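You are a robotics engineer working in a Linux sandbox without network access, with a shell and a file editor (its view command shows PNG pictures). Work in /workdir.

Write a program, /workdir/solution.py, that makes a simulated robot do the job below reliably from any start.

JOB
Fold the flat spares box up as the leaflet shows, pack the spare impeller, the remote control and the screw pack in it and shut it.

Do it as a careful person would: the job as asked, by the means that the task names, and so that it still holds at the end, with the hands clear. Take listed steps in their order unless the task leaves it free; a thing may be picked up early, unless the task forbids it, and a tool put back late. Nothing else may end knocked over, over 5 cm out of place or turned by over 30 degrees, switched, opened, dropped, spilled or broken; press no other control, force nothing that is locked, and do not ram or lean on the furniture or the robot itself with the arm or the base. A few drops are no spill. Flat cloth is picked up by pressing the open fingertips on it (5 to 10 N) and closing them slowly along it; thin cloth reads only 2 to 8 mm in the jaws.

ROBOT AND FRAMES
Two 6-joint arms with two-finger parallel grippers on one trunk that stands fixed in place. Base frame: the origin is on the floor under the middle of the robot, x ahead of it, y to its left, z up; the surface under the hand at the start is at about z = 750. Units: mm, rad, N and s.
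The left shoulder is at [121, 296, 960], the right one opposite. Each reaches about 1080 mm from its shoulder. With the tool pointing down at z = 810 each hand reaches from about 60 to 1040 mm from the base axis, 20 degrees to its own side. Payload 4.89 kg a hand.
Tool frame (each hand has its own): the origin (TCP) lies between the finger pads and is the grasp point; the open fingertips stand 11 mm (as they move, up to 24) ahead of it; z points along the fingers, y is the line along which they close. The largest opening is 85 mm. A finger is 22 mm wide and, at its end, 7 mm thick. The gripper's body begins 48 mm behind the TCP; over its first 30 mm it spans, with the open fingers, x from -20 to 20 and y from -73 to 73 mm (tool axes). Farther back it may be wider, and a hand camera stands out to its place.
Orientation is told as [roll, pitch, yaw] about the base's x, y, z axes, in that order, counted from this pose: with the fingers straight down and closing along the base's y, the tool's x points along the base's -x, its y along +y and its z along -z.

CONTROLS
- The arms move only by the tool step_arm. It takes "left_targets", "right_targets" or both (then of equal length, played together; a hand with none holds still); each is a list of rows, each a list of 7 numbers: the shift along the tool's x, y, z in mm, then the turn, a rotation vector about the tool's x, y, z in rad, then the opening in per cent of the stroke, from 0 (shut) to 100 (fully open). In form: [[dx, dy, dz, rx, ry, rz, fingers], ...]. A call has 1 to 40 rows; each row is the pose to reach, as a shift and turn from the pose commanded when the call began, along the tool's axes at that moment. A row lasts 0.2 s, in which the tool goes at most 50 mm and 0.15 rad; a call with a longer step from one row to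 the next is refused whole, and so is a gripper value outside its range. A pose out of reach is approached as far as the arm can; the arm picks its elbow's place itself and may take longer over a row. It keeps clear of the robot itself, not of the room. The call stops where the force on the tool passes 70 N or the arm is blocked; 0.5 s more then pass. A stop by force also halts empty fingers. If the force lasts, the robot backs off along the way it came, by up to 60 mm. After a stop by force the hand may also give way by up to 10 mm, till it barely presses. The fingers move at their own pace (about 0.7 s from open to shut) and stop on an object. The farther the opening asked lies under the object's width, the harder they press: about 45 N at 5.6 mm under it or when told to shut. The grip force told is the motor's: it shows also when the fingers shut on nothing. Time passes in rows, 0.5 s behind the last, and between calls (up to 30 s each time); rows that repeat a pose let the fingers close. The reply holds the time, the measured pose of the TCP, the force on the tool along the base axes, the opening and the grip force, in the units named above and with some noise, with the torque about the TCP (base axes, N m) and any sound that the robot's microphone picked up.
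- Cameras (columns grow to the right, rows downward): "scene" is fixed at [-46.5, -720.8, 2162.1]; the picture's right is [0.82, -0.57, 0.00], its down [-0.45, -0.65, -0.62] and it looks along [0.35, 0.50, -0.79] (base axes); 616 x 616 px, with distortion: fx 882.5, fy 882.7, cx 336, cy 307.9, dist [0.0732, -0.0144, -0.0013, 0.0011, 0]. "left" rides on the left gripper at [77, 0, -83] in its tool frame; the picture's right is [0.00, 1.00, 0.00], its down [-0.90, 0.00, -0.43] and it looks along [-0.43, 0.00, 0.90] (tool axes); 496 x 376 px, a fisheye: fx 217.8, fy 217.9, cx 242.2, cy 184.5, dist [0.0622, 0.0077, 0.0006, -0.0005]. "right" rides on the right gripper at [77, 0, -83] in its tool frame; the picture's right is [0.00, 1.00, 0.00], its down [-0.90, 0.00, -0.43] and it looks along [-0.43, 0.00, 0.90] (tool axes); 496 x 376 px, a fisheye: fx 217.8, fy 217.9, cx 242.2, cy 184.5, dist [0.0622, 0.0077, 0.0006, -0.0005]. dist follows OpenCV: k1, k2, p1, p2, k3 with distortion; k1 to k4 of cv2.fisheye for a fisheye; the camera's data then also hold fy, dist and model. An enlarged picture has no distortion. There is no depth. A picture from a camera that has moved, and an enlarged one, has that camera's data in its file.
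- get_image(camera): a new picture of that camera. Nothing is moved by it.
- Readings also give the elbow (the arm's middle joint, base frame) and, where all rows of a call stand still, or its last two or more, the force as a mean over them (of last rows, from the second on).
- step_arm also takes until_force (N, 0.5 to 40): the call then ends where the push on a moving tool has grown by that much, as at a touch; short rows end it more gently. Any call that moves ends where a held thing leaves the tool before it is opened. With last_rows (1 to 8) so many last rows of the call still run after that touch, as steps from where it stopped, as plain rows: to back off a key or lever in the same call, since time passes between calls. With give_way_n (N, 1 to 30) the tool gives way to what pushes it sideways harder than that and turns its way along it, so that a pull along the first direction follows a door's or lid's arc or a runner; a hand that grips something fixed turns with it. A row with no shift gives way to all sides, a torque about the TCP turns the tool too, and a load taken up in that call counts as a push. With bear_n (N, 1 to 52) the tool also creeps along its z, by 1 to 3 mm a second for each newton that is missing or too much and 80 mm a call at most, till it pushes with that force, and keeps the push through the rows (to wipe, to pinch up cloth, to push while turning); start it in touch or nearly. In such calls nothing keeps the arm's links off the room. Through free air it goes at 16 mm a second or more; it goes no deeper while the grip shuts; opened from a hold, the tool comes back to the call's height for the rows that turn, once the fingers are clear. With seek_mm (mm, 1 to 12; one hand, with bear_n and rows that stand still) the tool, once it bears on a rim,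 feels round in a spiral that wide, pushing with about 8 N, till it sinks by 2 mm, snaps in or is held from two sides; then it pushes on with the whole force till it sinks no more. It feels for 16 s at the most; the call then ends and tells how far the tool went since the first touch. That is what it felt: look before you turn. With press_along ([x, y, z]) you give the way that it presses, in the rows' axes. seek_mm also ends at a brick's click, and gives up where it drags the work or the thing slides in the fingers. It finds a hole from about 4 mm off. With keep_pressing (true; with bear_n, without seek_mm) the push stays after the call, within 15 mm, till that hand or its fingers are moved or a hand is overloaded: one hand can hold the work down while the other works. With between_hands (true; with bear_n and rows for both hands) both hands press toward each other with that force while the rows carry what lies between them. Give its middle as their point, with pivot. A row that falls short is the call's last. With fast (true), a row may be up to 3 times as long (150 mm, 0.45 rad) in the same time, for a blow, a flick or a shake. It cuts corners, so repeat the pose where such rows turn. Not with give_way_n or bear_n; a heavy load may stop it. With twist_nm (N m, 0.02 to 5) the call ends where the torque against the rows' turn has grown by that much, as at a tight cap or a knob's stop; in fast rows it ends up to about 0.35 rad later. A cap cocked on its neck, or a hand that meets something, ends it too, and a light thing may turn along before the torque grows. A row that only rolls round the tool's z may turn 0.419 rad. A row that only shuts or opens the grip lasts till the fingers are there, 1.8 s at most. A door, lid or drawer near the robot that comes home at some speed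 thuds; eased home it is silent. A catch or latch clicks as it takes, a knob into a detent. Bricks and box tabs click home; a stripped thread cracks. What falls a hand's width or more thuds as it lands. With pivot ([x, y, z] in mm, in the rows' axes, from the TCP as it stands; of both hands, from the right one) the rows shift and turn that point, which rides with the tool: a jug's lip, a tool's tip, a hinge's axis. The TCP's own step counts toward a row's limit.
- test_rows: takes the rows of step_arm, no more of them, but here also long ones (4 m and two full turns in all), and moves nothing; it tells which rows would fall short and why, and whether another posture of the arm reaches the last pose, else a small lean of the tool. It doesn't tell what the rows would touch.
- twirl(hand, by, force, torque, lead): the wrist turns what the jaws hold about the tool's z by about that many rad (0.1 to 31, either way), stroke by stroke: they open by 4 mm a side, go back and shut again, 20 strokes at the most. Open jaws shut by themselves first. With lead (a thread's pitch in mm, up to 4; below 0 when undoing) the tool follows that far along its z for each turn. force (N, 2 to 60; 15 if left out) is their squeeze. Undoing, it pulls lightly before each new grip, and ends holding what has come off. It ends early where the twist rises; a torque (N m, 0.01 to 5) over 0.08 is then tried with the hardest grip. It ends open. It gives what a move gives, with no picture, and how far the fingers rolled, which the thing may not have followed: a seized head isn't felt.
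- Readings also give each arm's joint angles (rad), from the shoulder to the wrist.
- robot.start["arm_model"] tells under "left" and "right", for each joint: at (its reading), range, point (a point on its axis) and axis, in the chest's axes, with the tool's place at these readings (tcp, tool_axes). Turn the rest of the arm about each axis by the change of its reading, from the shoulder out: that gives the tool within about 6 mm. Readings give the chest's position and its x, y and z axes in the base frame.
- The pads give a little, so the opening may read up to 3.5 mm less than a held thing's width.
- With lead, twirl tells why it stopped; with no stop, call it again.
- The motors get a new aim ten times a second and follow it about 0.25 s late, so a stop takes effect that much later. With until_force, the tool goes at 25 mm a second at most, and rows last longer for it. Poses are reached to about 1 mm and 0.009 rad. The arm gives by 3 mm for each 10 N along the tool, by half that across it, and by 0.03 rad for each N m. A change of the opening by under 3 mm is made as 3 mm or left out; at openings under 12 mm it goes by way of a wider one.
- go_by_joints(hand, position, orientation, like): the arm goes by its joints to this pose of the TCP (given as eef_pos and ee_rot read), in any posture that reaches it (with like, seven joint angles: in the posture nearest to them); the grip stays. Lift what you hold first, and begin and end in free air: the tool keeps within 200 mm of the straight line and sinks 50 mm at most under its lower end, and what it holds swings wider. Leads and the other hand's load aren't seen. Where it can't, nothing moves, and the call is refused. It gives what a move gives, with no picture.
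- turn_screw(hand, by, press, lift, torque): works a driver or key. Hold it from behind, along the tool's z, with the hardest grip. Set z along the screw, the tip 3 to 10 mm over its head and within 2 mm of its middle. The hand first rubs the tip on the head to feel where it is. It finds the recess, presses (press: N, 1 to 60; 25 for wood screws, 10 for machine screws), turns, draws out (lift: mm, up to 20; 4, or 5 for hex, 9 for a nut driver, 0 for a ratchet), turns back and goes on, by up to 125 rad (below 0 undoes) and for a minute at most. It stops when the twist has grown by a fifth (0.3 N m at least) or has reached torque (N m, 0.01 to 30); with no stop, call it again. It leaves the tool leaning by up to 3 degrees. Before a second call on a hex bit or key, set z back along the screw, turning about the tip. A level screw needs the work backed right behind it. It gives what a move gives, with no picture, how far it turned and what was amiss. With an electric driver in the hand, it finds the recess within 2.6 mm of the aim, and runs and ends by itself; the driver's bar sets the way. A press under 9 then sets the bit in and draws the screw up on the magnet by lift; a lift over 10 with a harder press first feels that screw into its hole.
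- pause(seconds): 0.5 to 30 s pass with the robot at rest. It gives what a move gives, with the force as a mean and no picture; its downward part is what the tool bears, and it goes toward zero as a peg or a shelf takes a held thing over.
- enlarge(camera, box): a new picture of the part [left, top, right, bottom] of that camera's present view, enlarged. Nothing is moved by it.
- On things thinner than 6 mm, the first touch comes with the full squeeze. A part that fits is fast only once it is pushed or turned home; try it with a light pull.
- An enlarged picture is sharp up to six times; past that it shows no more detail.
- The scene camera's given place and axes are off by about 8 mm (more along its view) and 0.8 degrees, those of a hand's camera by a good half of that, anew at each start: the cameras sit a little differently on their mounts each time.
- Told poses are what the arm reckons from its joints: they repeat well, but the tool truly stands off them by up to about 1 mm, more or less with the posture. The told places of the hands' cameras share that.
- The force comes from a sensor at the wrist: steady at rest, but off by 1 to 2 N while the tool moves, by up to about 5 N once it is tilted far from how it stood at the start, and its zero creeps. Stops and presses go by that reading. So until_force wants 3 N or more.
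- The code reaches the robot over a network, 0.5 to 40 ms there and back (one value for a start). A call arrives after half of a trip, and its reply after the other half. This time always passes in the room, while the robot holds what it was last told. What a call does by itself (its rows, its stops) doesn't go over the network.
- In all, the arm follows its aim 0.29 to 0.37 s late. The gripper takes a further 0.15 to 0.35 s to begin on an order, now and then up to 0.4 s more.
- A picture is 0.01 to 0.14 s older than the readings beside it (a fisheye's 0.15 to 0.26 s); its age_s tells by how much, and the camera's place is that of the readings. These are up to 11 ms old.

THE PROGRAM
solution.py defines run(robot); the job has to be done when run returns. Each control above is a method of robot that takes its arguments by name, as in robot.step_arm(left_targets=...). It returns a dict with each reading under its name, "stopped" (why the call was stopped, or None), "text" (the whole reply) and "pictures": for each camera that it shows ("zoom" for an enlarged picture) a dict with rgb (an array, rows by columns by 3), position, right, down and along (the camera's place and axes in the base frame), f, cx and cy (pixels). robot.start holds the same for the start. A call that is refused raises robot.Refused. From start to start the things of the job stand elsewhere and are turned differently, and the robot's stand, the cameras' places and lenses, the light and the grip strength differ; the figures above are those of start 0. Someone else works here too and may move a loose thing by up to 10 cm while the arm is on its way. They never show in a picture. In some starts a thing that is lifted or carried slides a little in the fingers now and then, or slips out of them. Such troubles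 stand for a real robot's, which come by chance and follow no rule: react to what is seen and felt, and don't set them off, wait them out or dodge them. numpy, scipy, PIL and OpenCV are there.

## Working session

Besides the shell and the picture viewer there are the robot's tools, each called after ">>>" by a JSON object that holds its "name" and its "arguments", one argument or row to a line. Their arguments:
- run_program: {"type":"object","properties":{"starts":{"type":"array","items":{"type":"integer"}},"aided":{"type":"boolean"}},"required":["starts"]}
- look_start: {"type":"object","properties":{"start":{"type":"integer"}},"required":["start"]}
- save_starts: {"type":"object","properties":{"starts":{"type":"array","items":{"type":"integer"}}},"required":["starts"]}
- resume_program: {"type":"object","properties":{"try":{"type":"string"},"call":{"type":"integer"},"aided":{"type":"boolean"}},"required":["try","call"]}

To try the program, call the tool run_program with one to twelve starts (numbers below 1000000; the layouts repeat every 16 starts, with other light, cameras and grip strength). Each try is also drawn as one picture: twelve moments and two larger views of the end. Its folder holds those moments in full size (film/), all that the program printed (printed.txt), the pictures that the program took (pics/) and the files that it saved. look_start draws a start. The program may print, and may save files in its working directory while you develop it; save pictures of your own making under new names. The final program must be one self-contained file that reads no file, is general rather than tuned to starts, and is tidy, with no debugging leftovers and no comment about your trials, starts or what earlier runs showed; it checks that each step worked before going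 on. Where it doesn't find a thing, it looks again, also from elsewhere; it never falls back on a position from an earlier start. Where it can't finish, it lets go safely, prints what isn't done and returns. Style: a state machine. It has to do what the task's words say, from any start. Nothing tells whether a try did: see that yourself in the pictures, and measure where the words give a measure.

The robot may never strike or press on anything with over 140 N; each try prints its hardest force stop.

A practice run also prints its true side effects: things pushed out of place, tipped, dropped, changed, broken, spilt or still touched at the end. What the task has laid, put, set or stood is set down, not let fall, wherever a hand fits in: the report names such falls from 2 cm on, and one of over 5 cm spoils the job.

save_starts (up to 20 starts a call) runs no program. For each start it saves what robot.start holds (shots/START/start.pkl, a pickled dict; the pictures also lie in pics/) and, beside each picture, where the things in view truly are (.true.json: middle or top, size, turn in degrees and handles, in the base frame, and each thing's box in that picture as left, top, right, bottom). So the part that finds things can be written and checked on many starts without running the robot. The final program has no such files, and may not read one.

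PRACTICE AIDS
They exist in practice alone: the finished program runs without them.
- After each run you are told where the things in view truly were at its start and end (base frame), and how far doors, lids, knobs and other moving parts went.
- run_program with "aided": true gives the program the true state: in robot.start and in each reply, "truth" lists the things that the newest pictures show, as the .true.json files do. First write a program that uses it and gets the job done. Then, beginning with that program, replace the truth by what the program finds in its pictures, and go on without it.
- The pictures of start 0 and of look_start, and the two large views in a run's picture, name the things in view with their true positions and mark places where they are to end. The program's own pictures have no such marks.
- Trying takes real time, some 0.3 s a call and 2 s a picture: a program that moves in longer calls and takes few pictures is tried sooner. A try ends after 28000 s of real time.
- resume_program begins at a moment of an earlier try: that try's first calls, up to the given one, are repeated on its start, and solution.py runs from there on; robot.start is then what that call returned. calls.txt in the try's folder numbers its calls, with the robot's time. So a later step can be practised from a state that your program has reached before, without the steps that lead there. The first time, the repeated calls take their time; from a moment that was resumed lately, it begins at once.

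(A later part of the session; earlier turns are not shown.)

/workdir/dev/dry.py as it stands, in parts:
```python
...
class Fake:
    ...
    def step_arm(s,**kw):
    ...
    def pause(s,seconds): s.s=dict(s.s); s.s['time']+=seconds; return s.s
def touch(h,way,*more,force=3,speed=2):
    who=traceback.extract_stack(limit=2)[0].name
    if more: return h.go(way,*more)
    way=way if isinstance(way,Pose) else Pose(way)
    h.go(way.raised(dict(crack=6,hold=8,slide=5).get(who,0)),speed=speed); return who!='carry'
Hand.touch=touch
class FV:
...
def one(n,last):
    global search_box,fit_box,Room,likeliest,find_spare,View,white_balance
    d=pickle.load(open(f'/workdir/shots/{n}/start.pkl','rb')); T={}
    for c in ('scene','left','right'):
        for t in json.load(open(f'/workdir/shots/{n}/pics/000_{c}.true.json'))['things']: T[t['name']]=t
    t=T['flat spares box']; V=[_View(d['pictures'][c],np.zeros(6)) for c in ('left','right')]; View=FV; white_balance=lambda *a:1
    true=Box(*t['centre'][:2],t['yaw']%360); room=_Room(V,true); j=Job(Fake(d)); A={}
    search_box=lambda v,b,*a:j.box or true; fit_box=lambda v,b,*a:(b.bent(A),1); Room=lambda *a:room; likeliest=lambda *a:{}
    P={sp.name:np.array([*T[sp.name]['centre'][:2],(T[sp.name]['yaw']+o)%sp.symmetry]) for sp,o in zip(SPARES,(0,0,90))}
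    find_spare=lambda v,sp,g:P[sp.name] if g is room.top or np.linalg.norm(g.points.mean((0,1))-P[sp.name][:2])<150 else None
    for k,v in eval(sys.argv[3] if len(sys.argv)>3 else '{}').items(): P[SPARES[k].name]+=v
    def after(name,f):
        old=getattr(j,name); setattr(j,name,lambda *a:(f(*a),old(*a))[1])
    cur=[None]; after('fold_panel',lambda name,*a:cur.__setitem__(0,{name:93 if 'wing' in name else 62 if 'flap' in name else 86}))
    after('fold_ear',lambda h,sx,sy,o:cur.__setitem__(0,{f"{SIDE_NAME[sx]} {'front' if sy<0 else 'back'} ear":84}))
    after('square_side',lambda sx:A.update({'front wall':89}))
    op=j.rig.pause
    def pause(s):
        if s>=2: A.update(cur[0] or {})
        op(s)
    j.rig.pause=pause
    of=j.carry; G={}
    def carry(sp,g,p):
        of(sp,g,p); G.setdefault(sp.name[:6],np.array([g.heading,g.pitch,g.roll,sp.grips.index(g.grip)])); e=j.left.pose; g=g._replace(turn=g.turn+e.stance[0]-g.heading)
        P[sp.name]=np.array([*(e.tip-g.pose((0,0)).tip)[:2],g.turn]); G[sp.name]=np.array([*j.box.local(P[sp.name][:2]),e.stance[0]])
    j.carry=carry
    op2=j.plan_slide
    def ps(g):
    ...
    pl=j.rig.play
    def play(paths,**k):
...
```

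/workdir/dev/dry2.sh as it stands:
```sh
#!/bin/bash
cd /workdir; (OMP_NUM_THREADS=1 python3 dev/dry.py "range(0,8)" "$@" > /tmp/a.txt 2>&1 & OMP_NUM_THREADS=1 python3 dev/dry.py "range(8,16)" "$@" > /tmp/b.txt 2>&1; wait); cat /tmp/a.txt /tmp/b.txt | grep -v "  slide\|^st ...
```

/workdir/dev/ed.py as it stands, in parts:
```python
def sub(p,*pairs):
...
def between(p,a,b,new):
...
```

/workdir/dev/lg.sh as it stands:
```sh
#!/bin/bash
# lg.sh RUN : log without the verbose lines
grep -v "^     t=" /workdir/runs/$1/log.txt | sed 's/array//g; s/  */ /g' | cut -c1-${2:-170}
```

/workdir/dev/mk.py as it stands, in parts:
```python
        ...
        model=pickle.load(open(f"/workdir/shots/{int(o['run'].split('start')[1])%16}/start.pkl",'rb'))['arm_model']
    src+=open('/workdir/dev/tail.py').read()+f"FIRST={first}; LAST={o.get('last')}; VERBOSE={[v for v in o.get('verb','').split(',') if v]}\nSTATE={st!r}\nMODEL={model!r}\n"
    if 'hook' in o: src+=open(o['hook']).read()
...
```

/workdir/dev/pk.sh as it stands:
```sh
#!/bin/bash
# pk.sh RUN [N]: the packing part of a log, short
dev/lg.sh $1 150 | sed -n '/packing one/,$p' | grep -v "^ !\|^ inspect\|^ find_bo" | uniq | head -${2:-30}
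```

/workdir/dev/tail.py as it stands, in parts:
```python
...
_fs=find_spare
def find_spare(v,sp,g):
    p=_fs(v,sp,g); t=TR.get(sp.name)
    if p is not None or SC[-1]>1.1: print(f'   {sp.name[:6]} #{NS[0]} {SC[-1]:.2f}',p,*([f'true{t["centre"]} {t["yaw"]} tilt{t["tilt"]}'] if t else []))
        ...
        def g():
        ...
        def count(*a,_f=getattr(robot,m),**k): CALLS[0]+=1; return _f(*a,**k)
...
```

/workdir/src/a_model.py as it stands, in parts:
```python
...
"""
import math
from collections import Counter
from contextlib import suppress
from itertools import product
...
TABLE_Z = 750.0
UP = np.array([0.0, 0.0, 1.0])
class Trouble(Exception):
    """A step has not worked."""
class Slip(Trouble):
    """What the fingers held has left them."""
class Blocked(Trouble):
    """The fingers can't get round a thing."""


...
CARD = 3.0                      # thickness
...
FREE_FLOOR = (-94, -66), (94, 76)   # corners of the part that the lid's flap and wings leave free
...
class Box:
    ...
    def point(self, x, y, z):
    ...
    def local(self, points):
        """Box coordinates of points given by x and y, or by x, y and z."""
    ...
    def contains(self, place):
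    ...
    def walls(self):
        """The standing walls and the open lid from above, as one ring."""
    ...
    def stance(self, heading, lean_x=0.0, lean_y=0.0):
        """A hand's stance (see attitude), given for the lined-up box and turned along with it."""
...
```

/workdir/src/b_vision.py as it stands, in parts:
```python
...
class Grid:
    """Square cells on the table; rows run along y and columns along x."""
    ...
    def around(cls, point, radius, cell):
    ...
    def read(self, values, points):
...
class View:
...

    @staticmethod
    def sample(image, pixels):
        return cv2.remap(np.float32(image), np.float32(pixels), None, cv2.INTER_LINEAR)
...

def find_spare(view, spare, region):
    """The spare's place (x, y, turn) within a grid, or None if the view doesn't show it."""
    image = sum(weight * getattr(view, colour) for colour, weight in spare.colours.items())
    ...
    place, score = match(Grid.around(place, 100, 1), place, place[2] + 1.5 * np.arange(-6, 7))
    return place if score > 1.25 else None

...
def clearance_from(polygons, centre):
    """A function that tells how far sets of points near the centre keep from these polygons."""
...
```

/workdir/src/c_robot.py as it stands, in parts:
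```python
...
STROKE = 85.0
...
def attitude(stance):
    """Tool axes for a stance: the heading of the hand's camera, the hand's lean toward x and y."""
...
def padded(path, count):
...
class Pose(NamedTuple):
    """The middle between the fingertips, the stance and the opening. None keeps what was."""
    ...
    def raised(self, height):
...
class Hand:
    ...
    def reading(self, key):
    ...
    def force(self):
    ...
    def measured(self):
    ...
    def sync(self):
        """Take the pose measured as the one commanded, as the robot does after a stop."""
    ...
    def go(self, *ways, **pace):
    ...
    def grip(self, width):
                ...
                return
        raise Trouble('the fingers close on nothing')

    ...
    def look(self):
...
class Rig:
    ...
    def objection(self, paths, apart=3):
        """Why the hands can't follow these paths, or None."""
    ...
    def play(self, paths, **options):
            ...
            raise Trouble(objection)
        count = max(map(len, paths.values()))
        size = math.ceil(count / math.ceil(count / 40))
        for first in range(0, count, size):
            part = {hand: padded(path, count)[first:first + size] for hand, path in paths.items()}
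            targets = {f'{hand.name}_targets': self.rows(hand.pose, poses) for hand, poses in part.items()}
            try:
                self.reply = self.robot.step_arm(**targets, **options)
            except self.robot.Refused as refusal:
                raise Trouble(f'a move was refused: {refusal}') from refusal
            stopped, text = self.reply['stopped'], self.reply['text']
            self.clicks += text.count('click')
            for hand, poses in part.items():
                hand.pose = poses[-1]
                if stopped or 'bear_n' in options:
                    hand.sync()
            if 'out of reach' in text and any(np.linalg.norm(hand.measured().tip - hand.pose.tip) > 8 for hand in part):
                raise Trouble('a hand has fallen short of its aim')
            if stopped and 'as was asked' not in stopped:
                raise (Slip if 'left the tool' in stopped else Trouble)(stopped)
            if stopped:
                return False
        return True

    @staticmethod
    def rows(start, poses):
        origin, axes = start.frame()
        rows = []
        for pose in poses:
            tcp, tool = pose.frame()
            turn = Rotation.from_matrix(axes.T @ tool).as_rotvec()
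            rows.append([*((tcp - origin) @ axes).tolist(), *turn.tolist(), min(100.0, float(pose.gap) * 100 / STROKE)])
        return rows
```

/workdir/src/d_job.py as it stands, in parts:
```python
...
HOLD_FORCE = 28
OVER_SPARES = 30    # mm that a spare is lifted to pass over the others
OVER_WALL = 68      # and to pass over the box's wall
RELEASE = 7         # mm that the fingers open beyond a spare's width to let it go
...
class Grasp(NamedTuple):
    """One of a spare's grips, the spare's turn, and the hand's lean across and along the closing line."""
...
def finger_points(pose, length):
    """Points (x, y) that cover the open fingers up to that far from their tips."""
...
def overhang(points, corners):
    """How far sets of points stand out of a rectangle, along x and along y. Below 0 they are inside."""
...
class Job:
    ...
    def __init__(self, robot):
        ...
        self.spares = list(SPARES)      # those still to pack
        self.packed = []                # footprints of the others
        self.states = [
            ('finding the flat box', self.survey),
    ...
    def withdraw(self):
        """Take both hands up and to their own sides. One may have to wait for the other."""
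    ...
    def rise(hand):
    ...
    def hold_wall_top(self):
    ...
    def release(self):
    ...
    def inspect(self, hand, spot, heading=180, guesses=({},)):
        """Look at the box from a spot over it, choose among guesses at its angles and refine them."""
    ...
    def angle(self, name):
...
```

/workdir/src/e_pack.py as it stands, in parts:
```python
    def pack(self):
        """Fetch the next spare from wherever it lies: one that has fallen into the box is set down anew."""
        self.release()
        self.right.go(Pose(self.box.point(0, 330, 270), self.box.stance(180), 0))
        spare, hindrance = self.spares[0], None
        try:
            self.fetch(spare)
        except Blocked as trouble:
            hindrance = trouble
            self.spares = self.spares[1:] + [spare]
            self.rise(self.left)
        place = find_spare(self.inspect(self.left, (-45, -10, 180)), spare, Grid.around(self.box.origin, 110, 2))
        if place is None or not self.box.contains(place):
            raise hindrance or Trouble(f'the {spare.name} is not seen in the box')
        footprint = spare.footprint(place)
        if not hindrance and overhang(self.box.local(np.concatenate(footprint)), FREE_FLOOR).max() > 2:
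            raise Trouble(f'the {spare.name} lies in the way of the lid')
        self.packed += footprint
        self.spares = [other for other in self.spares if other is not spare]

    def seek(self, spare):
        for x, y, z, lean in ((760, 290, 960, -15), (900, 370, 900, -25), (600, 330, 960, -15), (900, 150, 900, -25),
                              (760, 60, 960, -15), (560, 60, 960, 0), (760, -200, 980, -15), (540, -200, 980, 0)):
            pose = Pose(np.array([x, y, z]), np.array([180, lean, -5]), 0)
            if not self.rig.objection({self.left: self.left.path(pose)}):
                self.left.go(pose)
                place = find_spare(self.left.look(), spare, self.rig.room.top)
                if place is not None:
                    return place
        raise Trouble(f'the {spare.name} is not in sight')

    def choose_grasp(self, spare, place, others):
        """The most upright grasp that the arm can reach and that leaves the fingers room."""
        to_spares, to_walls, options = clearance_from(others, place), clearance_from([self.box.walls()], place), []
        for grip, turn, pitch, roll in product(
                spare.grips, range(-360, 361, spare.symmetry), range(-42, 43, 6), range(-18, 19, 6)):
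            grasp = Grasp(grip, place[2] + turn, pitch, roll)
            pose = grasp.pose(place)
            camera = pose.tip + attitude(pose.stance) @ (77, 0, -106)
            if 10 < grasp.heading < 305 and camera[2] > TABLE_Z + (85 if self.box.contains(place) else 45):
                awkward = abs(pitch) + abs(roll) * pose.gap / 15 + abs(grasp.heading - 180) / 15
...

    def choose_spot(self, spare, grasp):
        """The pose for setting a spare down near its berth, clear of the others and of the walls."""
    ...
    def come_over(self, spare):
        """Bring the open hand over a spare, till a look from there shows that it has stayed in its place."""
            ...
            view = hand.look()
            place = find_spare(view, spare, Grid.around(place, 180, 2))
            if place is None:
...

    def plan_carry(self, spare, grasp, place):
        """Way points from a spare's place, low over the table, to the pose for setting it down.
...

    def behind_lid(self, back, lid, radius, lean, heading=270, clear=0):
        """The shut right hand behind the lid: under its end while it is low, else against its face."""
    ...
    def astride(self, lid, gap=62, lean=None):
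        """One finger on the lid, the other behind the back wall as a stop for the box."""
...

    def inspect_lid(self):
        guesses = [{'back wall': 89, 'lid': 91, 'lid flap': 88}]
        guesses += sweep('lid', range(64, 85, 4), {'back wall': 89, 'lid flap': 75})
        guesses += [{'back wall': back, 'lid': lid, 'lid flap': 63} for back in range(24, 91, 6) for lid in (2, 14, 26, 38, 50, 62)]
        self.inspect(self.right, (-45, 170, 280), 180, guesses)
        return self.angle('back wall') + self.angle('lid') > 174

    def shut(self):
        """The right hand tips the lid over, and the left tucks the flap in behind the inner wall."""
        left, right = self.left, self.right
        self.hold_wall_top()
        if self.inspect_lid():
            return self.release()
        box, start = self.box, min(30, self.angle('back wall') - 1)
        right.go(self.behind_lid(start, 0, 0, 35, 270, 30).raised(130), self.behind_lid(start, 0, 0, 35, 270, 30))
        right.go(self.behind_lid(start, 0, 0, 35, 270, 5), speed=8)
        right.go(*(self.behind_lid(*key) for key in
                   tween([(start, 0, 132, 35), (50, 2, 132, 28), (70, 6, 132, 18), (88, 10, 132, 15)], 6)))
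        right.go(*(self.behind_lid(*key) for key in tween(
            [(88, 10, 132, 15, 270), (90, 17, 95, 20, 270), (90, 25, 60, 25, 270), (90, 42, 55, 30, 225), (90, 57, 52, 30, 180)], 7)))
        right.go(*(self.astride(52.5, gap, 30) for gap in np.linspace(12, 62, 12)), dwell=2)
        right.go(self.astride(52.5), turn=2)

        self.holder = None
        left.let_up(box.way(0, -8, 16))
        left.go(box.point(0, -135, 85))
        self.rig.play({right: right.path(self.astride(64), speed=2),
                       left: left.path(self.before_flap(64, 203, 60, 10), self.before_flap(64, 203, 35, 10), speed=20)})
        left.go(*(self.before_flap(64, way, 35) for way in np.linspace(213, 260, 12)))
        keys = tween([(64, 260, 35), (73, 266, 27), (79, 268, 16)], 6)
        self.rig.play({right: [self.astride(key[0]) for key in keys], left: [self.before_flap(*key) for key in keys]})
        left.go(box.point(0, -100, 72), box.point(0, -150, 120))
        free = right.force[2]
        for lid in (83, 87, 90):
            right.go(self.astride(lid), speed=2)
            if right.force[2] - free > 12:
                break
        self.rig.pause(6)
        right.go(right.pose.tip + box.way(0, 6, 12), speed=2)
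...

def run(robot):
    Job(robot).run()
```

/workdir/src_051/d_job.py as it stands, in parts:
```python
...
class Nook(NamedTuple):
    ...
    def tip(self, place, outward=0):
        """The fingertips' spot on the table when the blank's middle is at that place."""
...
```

```bash
cd /workdir && python3 - <<'E'
exec(open('dev/ed.py').read())
sub('src/a_model.py',("import math\n","import math\nimport re\n"))
between('src/c_robot.py','        count = max(map(len, paths.values()))\n        size','    @staticmethod\n    def rows','''        count = max(map(len, paths.values()))
        paths = {hand: padded(path, count) for hand, path in paths.items()}
        size = math.ceil(count / math.ceil(count / 40))
        for first in range(0, count, size):
            squeezing = [hand.name for hand in (self.left, self.right) if hand.reading('finger_force') > 8]
            stopped = self.step({hand: path[first:first + size] for hand, path in paths.items()}, options)
            if not stopped:
                continue
            if 'as was asked' in stopped:
                return False
            if 'left the tool' not in stopped:
                raise Trouble(stopped)
            if any(f'{name} hand' in stopped for name in squeezing):
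                raise Slip('what the fingers held has slipped out')
            # Open fingers that touch card on both sides count as holding it; nothing is lost then.
            row = re.search(r'row (\\d+)', stopped)
            rest = min(first + (int(row[1]) if row else size), count - 1)
            return self.play({hand: hand.path(*path[rest:]) for hand, path in paths.items()}, **options)
        return True

    def step(self, paths, options):
        """One call of the robot. Returns why it was stopped, or None."""
        targets = {f'{hand.name}_targets': self.rows(hand.pose, path) for hand, path in paths.items()}
        try:
            self.reply = self.robot.step_arm(**targets, **options)
        except self.robot.Refused as refusal:
            raise Trouble(f'a move was refused: {refusal}') from refusal
        stopped, text = self.reply['stopped'], self.reply['text']
        self.clicks += text.count('click')
        for hand, path in paths.items():
            hand.pose = path[-1]
            if stopped or 'bear_n' in options:
                hand.sync()
        if 'out of reach' in text and any(math.dist(hand.measured().tip, hand.pose.tip) > 8 for hand in paths):
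            raise Trouble('a hand has fallen short of its aim')
        return stopped

''')
sub('src/b_vision.py',('''def find_spare(view, spare, region):
    """The spare's place (x, y, turn) within a grid, or None if the view doesn't show it."""''','''def find_spare(view, spare, region, least=1.3):
    """The spare's place (x, y, turn) within a grid, or None if nothing there scores the least asked."""'''),
("return place if score > 1.25 else None","return place if score > least else None"))
sub('src/d_job.py',("        self.packed = []                # footprints of the others","        self.packed = []                # footprints of the others\n        self.dropped = {}               # by a spare's name, where it has left the fingers"),
("OVER_SPARES = 30 ","ASKEW = 0.6         # score that does for a spare known to be there, though tilted or half hidden\nOVER_SPARES = 30 "))
s=open('src/e_pack.py').read()
s='''    def pack(self):
        """Fetch the next spare from wherever it lies: one that has fallen into the box is set down anew."""
        self.release()
        self.right.go(Pose(self.box.point(0, 330, 270), self.box.stance(180), 0))
        spare, hindrance = self.spares[0], None
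        try:
            any(self.fetch(spare) for _ in range(3))
        except Blocked as trouble:
            hindrance = trouble
            self.spares = self.spares[1:] + [spare]
            self.rise(self.left)
        view = self.inspect(self.left, (-45, -10, 180))
        place = find_spare(view, spare, Grid.around(self.box.origin, 110, 2), 1.1)
        if place is None or not self.box.contains(place):
            raise hindrance or Trouble(f'the {spare.name} is not seen in the box')
        footprint = spare.footprint(place)
        if not hindrance and overhang(self.box.local(np.concatenate(footprint)), FREE_FLOOR).max() > 2:
            raise Trouble(f'the {spare.name} lies in the way of the lid')
        self.packed += footprint
        self.spares = [other for other in self.spares if other is not spare]

    def seek(self, spare):
        """Look the table over for a spare. One that has slipped is first sought where that happened."""
        outlooks = [(Pose((x, y, z), (180, lean, -5), 0), self.rig.room.top, 1.35) for x, y, z, lean in (
            (760, 290, 960, -15), (600, 330, 960, -15), (900, 370, 900, -25), (900, 150, 900, -25),
            (760, 60, 960, -15), (560, 60, 960, 0), (760, -200, 980, -15), (540, -200, 980, 0))]
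        if spare.name in self.dropped:
            x, y = spot = self.dropped[spare.name]
            outlooks.insert(0, (Pose((min(x + 50, 820), y, 920), (180, -5, -5), 0), Grid.around(spot, 140, 2), ASKEW))
        for pose, region, least in outlooks:
            if not self.rig.objection({self.left: self.left.path(pose)}):
                self.left.go(pose)
                place = find_spare(self.left.look(), spare, region, least)
                if place is not None:
                    return place
        raise Blocked(f'the {spare.name} is not in sight')

    def choose_grasp(self, spare, place, others):
        """The most upright grasp that the arm can reach and that leaves the fingers room."""
        to_spares, to_walls, options = clearance_from(others, place), clearance_from([self.box.walls()], place), []
        for grip, turn, pitch, roll in product(
                spare.grips, range(-360, 361, spare.symmetry), range(-42, 43, 6), range(-18, 19, 6)):
            grasp = Grasp(grip, place[2] + turn, pitch, roll)
            pose = grasp.pose(place)
            camera = pose.tip + attitude(pose.stance) @ (77, 0, -106)
            swept = np.concatenate([finger_points(pose, 50), finger_points(pose._replace(gap=20), 20)])
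            if 10 < grasp.heading < 305 and camera[2] > TABLE_Z + 45 and to_walls(swept) >= 3:
                awkward = abs(pitch) + abs(roll) * pose.gap / 15 + abs(grasp.heading - 180) / 15
                cramped = 30 * max(0, 4 - to_spares(finger_points(pose, 20)))
                options.append((awkward + cramped + 15 * spare.grips.index(grip), grasp, pose))
        for _, grasp, pose in sorted(options, key=lambda option: option[0]):
            if not self.rig.objection({self.left: self.left.path(pose.raised(70), pose)}):
                return grasp
        raise Blocked(f'the {spare.name} is out of reach or hemmed in')

'''+s[s.index('    def choose_spot('):]
open('src/e_pack.py','w').write(s)
sub('src/e_pack.py',("place = find_spare(view, spare, Grid.around(place, 180, 2))","place = find_spare(view, spare, Grid.around(place, 180, 2), ASKEW if spare.name in self.dropped else 1.3)"))
between('src/e_pack.py','    def plan_carry(','    def behind_lid(self','''    def plan_carry(self, spare, grasp, place, into_box):
        """Way points from a spare's place, low over the table, to its spot in the box or to one before it."""
        box, start = self.box, grasp.pose(place)
        height, lift = start.tip[2] - TABLE_Z, OVER_WALL if box.contains(place) else OVER_SPARES
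        lifted = self.left.pose.tip + lift * UP
        way = [lifted, np.minimum(lifted, (self.rig.room.row_end.min() - 90, np.inf, np.inf))]
        front = box.point(0, -175, lifted[2] - TABLE_Z)
        if not into_box:
            return [*way, front, Pose(box.point(0, -175, height - 2))]
        end = self.choose_spot(spare, grasp)
        if not box.contains(place):
            way += [Pose(front, end.stance), box.point(box.local(end.tip)[0], -145, height + OVER_WALL)]
        return [*way, end.raised(OVER_WALL), end]

    def fetch(self, spare):
        """Take a spare with the left hand and set it down. Tells whether that was in the box.

        One that is held askew, or in a way that doesn't fit the box, is set down before it to be taken anew.
        """
        grasp, place = self.come_over(spare)
        hand, start = self.left, grasp.pose(place).raised(CARD * self.box.contains(place))
        hand.go(start.raised(70))
        hand.sync()
        hand.touch(start, force=5, speed=5)
        short = hand.pose.tip[2] - start.tip[2]
        if short > 32:
            raise Blocked('a finger has come down on something')
        into_box = grasp.fits_box and short < 3.5
        lifted, *way, end = self.plan_carry(spare, grasp, place, into_box)
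        try:
            hand.grip(grasp.grip.width)
            hand.go(lifted, speed=10)
            hand.go(*way, speed=30)
            hand.sync()
            if hand.touch(end, force=4, speed=5) and into_box and hand.pose.tip[2] - end.tip[2] > 14:
                hand.go(*way[:0:-1], speed=30)
                raise Trouble(f'the {spare.name} has met something on its way down')
            if not hand.gripping:
                raise Slip(f'the {spare.name} has slipped out')
        except Trouble:
            self.dropped[spare.name] = hand.pose.tip[:2]
            if hand.gripping:
                hand.touch(np.append(hand.pose.tip[:2], end.tip[2]), force=4, speed=5)
            raise
        finally:
            hand.go(Pose(gap=min(STROKE, max(grasp.grip.width, hand.reading('opening')) + RELEASE)), dwell=3)
        self.dropped.pop(spare.name, None)
        hand.go(hand.pose.raised(100), speed=20)
        return into_box

''')
between('src/e_pack.py','    def inspect_lid(self):','        right.go(self.behind_lid(start, 0, 0, 35, 270, 30).raised','''    def inspect_lid(self):
        """By how many degrees the lid stands open. Once it is low, a look from the side tells that best."""
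        low = [{'back wall': 89, 'lid': lid, 'lid flap': 179 - lid} for lid in range(77, 92, 2)]
        high = [{'back wall': back, 'lid': lid, 'lid flap': 63} for back in range(24, 91, 6) for lid in range(2, 75, 12)]
        self.inspect(self.right, (-45, 170, 280), 180, low + high)
        if self.angle('back wall') + self.angle('lid') > 165:
            self.inspect(self.right, (130, 10, 135), 270, low)
        return 180 - self.angle('back wall') - self.angle('lid')

    def shut(self):
        """Tuck the lid in, unless it is so already, and press it home till its crease has set."""
        right = self.right
        if self.inspect_lid() > 13:
            self.tuck_lid()
        else:
            over = self.astride(75)
            over = over._replace(tip=over.tip + self.box.way(0, 6, 8))
            right.go(over.raised(80), over.raised(20))
            right.go(over, self.astride(79), speed=3)
        box, free = self.box, right.force[2]
        for lid in (83, 87, 90):
            right.go(self.astride(lid), speed=2)
            if right.force[2] - free > 15:
                break
        self.rig.pause(6)
        right.go(right.pose.tip + box.way(0, 6, 12), speed=2)
        right.go(right.pose.tip + box.way(0, 110, 60), box.point(0, 250, 280))
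        self.rig.pause(3)
        if self.inspect_lid() > 3:
            raise Trouble('the lid has sprung open')

    def tuck_lid(self):
        """The right hand tips the lid over, and the left tucks the flap in behind the inner wall."""
        left, right = self.left, self.right
        self.hold_wall_top()
        self.inspect_lid()
        box, start = self.box, min(30, self.angle('back wall') - 1)
''')
between('src/e_pack.py','        free = right.force[2]\n        for lid in (83','\n\ndef run(robot)','')
sub('src/c_robot.py',("raise Trouble('the fingers close on nothing')","raise Blocked('the fingers close on nothing')"))
sub('src/a_model.py',('''"""The fingers can't get round a thing."""''','''"""A thing can't be got hold of as it lies."""'''))
between('dev/dry.py','    of=j.carry','    op2=j.plan_slide','''    of=j.fetch; oc=j.come_over; G={}; CG=[0]
    def co(sp): r=oc(sp); CG[0]=r[0]; return r
    def fetch(sp):
        r=of(sp); g=CG[0]; G.setdefault(sp.name[:6],np.array([g.heading,g.pitch,g.roll,sp.grips.index(g.grip)])); e=j.left.pose; g=g._replace(turn=g.turn+e.stance[0]-g.heading)
        P[sp.name]=np.array([*(e.tip-g.pose((0,0)).tip)[:2],g.turn]); G[sp.name]=np.array([*j.box.local(P[sp.name][:2]),e.stance[0]]); return r
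    j.fetch=fetch; j.come_over=co
''')
sub('dev/dry.py',("who!='carry'","who!='fetch'"),("find_spare=lambda v,sp,g:","find_spare=lambda v,sp,g,*a:"))
sub('dev/tail.py',("def find_spare(v,sp,g):\n    p=_fs(v,sp,g);","def find_spare(v,sp,g,*a):\n    p=_fs(v,sp,g,*a);"))
E
dev/dry2.sh | awk '{print $1,$7,$8,$9,$14,$15,$16,$17,$22,$23,$24,$25}' | sort | uniq -c; sed -n '283,292p' runs/055_start130/calls.txt | tr '\n' ';'; grep -n " 73[4-9]\.\| 74[0-9]\." runs/055_start17/calls.txt | cut -d: -f2 | tr '\n' ';'
```

```text
      1 ok [-36 10 135] [ 50 24 180] [ 48 -34 90]
      1 ok [-36 10 135] [ 50 28 180] [ 40 -44 90]
     14 ok [-36 10 135] [ 50 28 180] [ 48 -34 90]
283 550.0 s pause;284 550.0 s get_image;285 551.7 s step_arm;286 552.7 s pause;287 552.7 s get_image;288 554.9 s step_arm;289 558.4 s step_arm;290 560.5 s step_arm;291 561.8 s step_arm;292 564.1 s step_arm;380 734.2 s step_arm;381 735.3 s step_arm;382 736.1 s step_arm;383 737.0 s step_arm;384 738.7 s step_arm;385 740.0 s step_arm;386 743.4 s step_arm;387 745.1 s step_arm;388 745.9 s step_arm;389 747.0 s pause;390 747.0 s get_image;391 748.1 s pause;392 748.1 s get_image;
```

```bash
cd /workdir && sed -i 's/Pose((min(x + 50, 820), y, 920), (180, -5, -5), 0)/Pose((min(x + 10, 900), y, 920), (180, -15, -5), 0)/' src/e_pack.py && cat > dev/h4.py <<'E'
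def hook(j):
    j.dropped['spare impeller']=j.left.pose.tip[:2]; j.withdraw()
E
python3 dev/mk.py first=10 run=055_start130 call=292 snap=41 hook=dev/h4.py verb=pack,shut
```

```text
resume at call 292
```

>>> {"name": "resume_program", "arguments": {
  "try": "055_start130",
  "call": 292,
  "aided": true
}}

```text
start 130: the program ran to its end; ended at 906 s after 220 calls; force stops 0; side effects: none; picture: runs/056_start130/film.png
truly, at the start (base frame, mm): flat spares box middle [711.0, -19.0, 751.0], turned -164.0 degrees; spare impeller middle [626.0, 356.0, 760.0], turned 143.0 degrees; flat spares box inside top [712.0, -20.0, 753.0], turned -164.0 degrees; remote control middle [637.0, 214.0, 758.0], turned 163.0 degrees; screw pack middle [753.0, 363.0, 760.0], turned -90.0 degrees; flat spares box right back ear middle [617.0, -157.0, 751.0], turned to 0.0 degrees (shut 90.0, open 0.0); flat spares box right side middle [588.0, -54.0, 751.0], turned to 0.0 degrees (shut 90.0, open 0.0); flat spares box right lid wing middle [657.0, -257.0, 751.0], turned to 0.0 degrees (shut 90.0, open 0.0); flat spares box back wall middle [741.0, -123.0, 751.0], turned to -0.0 degrees (shut 90.0, open 0.0); flat spares box lid middle [769.0, -222.0, 751.0], turned to 0.0 degrees (shut 90.0, open 0.0); flat spares box right front ear middle [559.0, 50.0, 751.0], turned to -0.0 degrees (shut 90.0, open 0.0); flat spares box lid flap middle [796.0, -317.0, 751.0], turned to 0.0 degrees (shut 90.0, open 0.0); flat spares box front wall middle [682.0, 86.0, 751.0], turned to -0.0 degrees (shut 90.0, open 0.0); flat spares box inner wall middle [665.0, 142.0, 751.0], turned to -0.0 degrees (shut 90.0, open 0.0); flat spares box wall top middle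 [673.0, 114.0, 751.0], turned to -0.0 degrees (shut 90.0, open 0.0); flat spares box left back ear middle [864.0, -87.0, 751.0], turned to 0.0 degrees (shut 90.0, open 0.0)
truly, at the end (base frame, mm): flat spares box middle [634.0, -122.0, 751.0], turned 179.0 degrees; spare impeller middle [671.0, -115.0, 763.0], turned 140.0 degrees; flat spares box inside top [634.0, -123.0, 753.0], turned 179.0 degrees; remote control middle [584.0, -145.0, 761.0], turned 89.0 degrees; screw pack middle [588.0, -82.0, 763.0], turned -90.0 degrees; flat spares box back wall middle [633.0, -204.0, 778.0], turned to 88.4 degrees (shut 90.0, open 0.0); flat spares box right back ear middle [561.0, -199.0, 778.0], turned to 89.5 degrees (shut 90.0, open 0.0); flat spares box left back ear middle [705.0, -201.0, 778.0], turned to 89.5 degrees (shut 90.0, open 0.0); flat spares box lid middle [634.0, -128.0, 801.0], turned to 94.1 degrees (shut 90.0, open 0.0); flat spares box right lid wing middle [538.0, -125.0, 781.0], turned to 92.6 degrees (shut 90.0, open 0.0); flat spares box right side middle [532.0, -121.0, 778.0], turned to 89.6 degrees (shut 90.0, open 0.0); flat spares box left lid wing middle [730.0, -127.0, 781.0], turned to 92.2 degrees (shut 90.0, open 0.0); flat spares box left side middle [735.0, -123.0, 778.0], turned to 89.6 degrees (shut 90.0, open 0.0); flat spares box wall top middle [634.0, -43.0, 805.0], turned to 79.9 degrees (shut 90.0, open 0.0); flat spares box front wall middle [635.0, -40.0, 778.0], turned to 89.6 degrees (shut 90.0, open 0.0); flat spares box inner wall middle [634.0, -47.0, 780.0], turned to 99.2 degrees (shut 90.0, open 0.0)
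truly, parts that move: flat spares box right back ear turns from 90 (shut) to 0 (open) degrees: 0 at the start, -27.9 to 144.6 on the way, 89.5 at the end; flat spares box right side turns from 90 (shut) to 0 (open) degrees: 0 at the start, 0 to 146.7 on the way, 89.6 at the end; flat spares box right lid wing turns from 90 (shut) to 0 (open) degrees: 0 at the start, 0 to 156.9 on the way, 92.6 at the end; flat spares box back wall turns from 90 (shut) to 0 (open) degrees: -0 at the start, -0.2 to 90.5 on the way, 88.4 at the end; flat spares box lid turns from 90 (shut) to 0 (open) degrees: 0 at the start, -0.2 to 94.1 on the way, 94.1 at the end; flat spares box right front ear turns from 90 (shut) to 0 (open) degrees: -0 at the start, -27.9 to 137.9 on the way, 89.6 at the end; flat spares box lid flap turns from 90 (shut) to 0 (open) degrees: 0 at the start, 0 to 112 on the way, 85.8 at the end; flat spares box front wall turns from 90 (shut) to 0 (open) degrees: -0 at the start, -0 to 90.9 on the way, 89.6 at the end
```

```bash
cd /workdir && wc -l src/*.py && dev/pk.sh 056_start130 | cut -c1-220 | head -120
```

```text
  206 src/a_model.py
  274 src/b_vision.py
  259 src/c_robot.py
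  584 src/d_job.py
  220 src/e_pack.py
 1543 total
== packing one spare t=572 call=297
 spare #1 1.35 [606.5 247.4 4. ] true[605.0, 251.0, 767.0] 120.0 tilt21
 spare #2 1.63 [607. 244.4 0. ] true[605.0, 251.0, 767.0] 120.0 tilt21
packing one spare: the fingers close on nothing
== packing one spare t=612 call=325
 remote #6 1.24 None true[637.0, 214.0, 758.0] 163.0 tilt0
 remote #9 1.10 None true[637.0, 214.0, 758.0] 163.0 tilt0
 remote #11 1.28 None true[637.0, 214.0, 758.0] 163.0 tilt0
 remote #12 1.22 None true[637.0, 214.0, 758.0] 163.0 tilt0
packing one spare: the remote control is not in sight
== packing one spare t=644 call=357
 screw #16 1.56 [754. 361. 1.5] true[753.0, 363.0, 760.0] -90.0 tilt0
 screw #17 1.76 [753.5 362.5 0. ] true[753.0, 363.0, 760.0] -90.0 tilt0
 screw #18 1.48 [589.1 -85.5 0. ] true[587.0, -85.0, 763.0] -90.0 tilt0
== packing a second spare t=680 call=376
 spare #19 1.55 [600.3 247.9 114.5] true[598.0, 253.0, 765.0] 112.0 tilt18
 spare #20 1.65 [598.3 246.9 111.5] true[598.0, 253.0, 765.0] 112.0 tilt18
 spare #22 1.34 None true[640.0, 54.0, 760.0] 119.0 tilt0
 spare #26 1.79 [637. 48.5 -3. ] true[640.0, 54.0, 760.0] 119.0 tilt0
 spare #27 1.74 [639.5 50. -1.5] true[640.0, 54.0, 760.0] 119.0 tilt0
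packing a second spare: the fingers close on nothing
== packing a second spare t=758 call=433
 remote #31 1.15 None true[637.0, 214.0, 758.0] 163.0 tilt0
 remote #32 1.75 [638.5 213. 163. ] true[637.0, 214.0, 758.0] 163.0 tilt0
 remote #33 1.75 [638. 212.5 163. ] true[637.0, 214.0, 758.0] 163.0 tilt0
 remote #34 1.79 [ 584.2 -146.3 90. ] true[584.0, -145.0, 761.0] 89.0 tilt0
== packing the third spare t=793 call=454
 spare #35 1.95 [581.3 37. 7. ] true[580.0, 42.0, 760.0] 127.0 tilt0
 spare #36 1.78 [579.8 36.5 5.5] true[580.0, 42.0, 760.0] 127.0 tilt0
 spare #37 1.99 [ 673.2 -120.1 20. ] true[671.0, -115.0, 763.0] 140.0 tilt0
```

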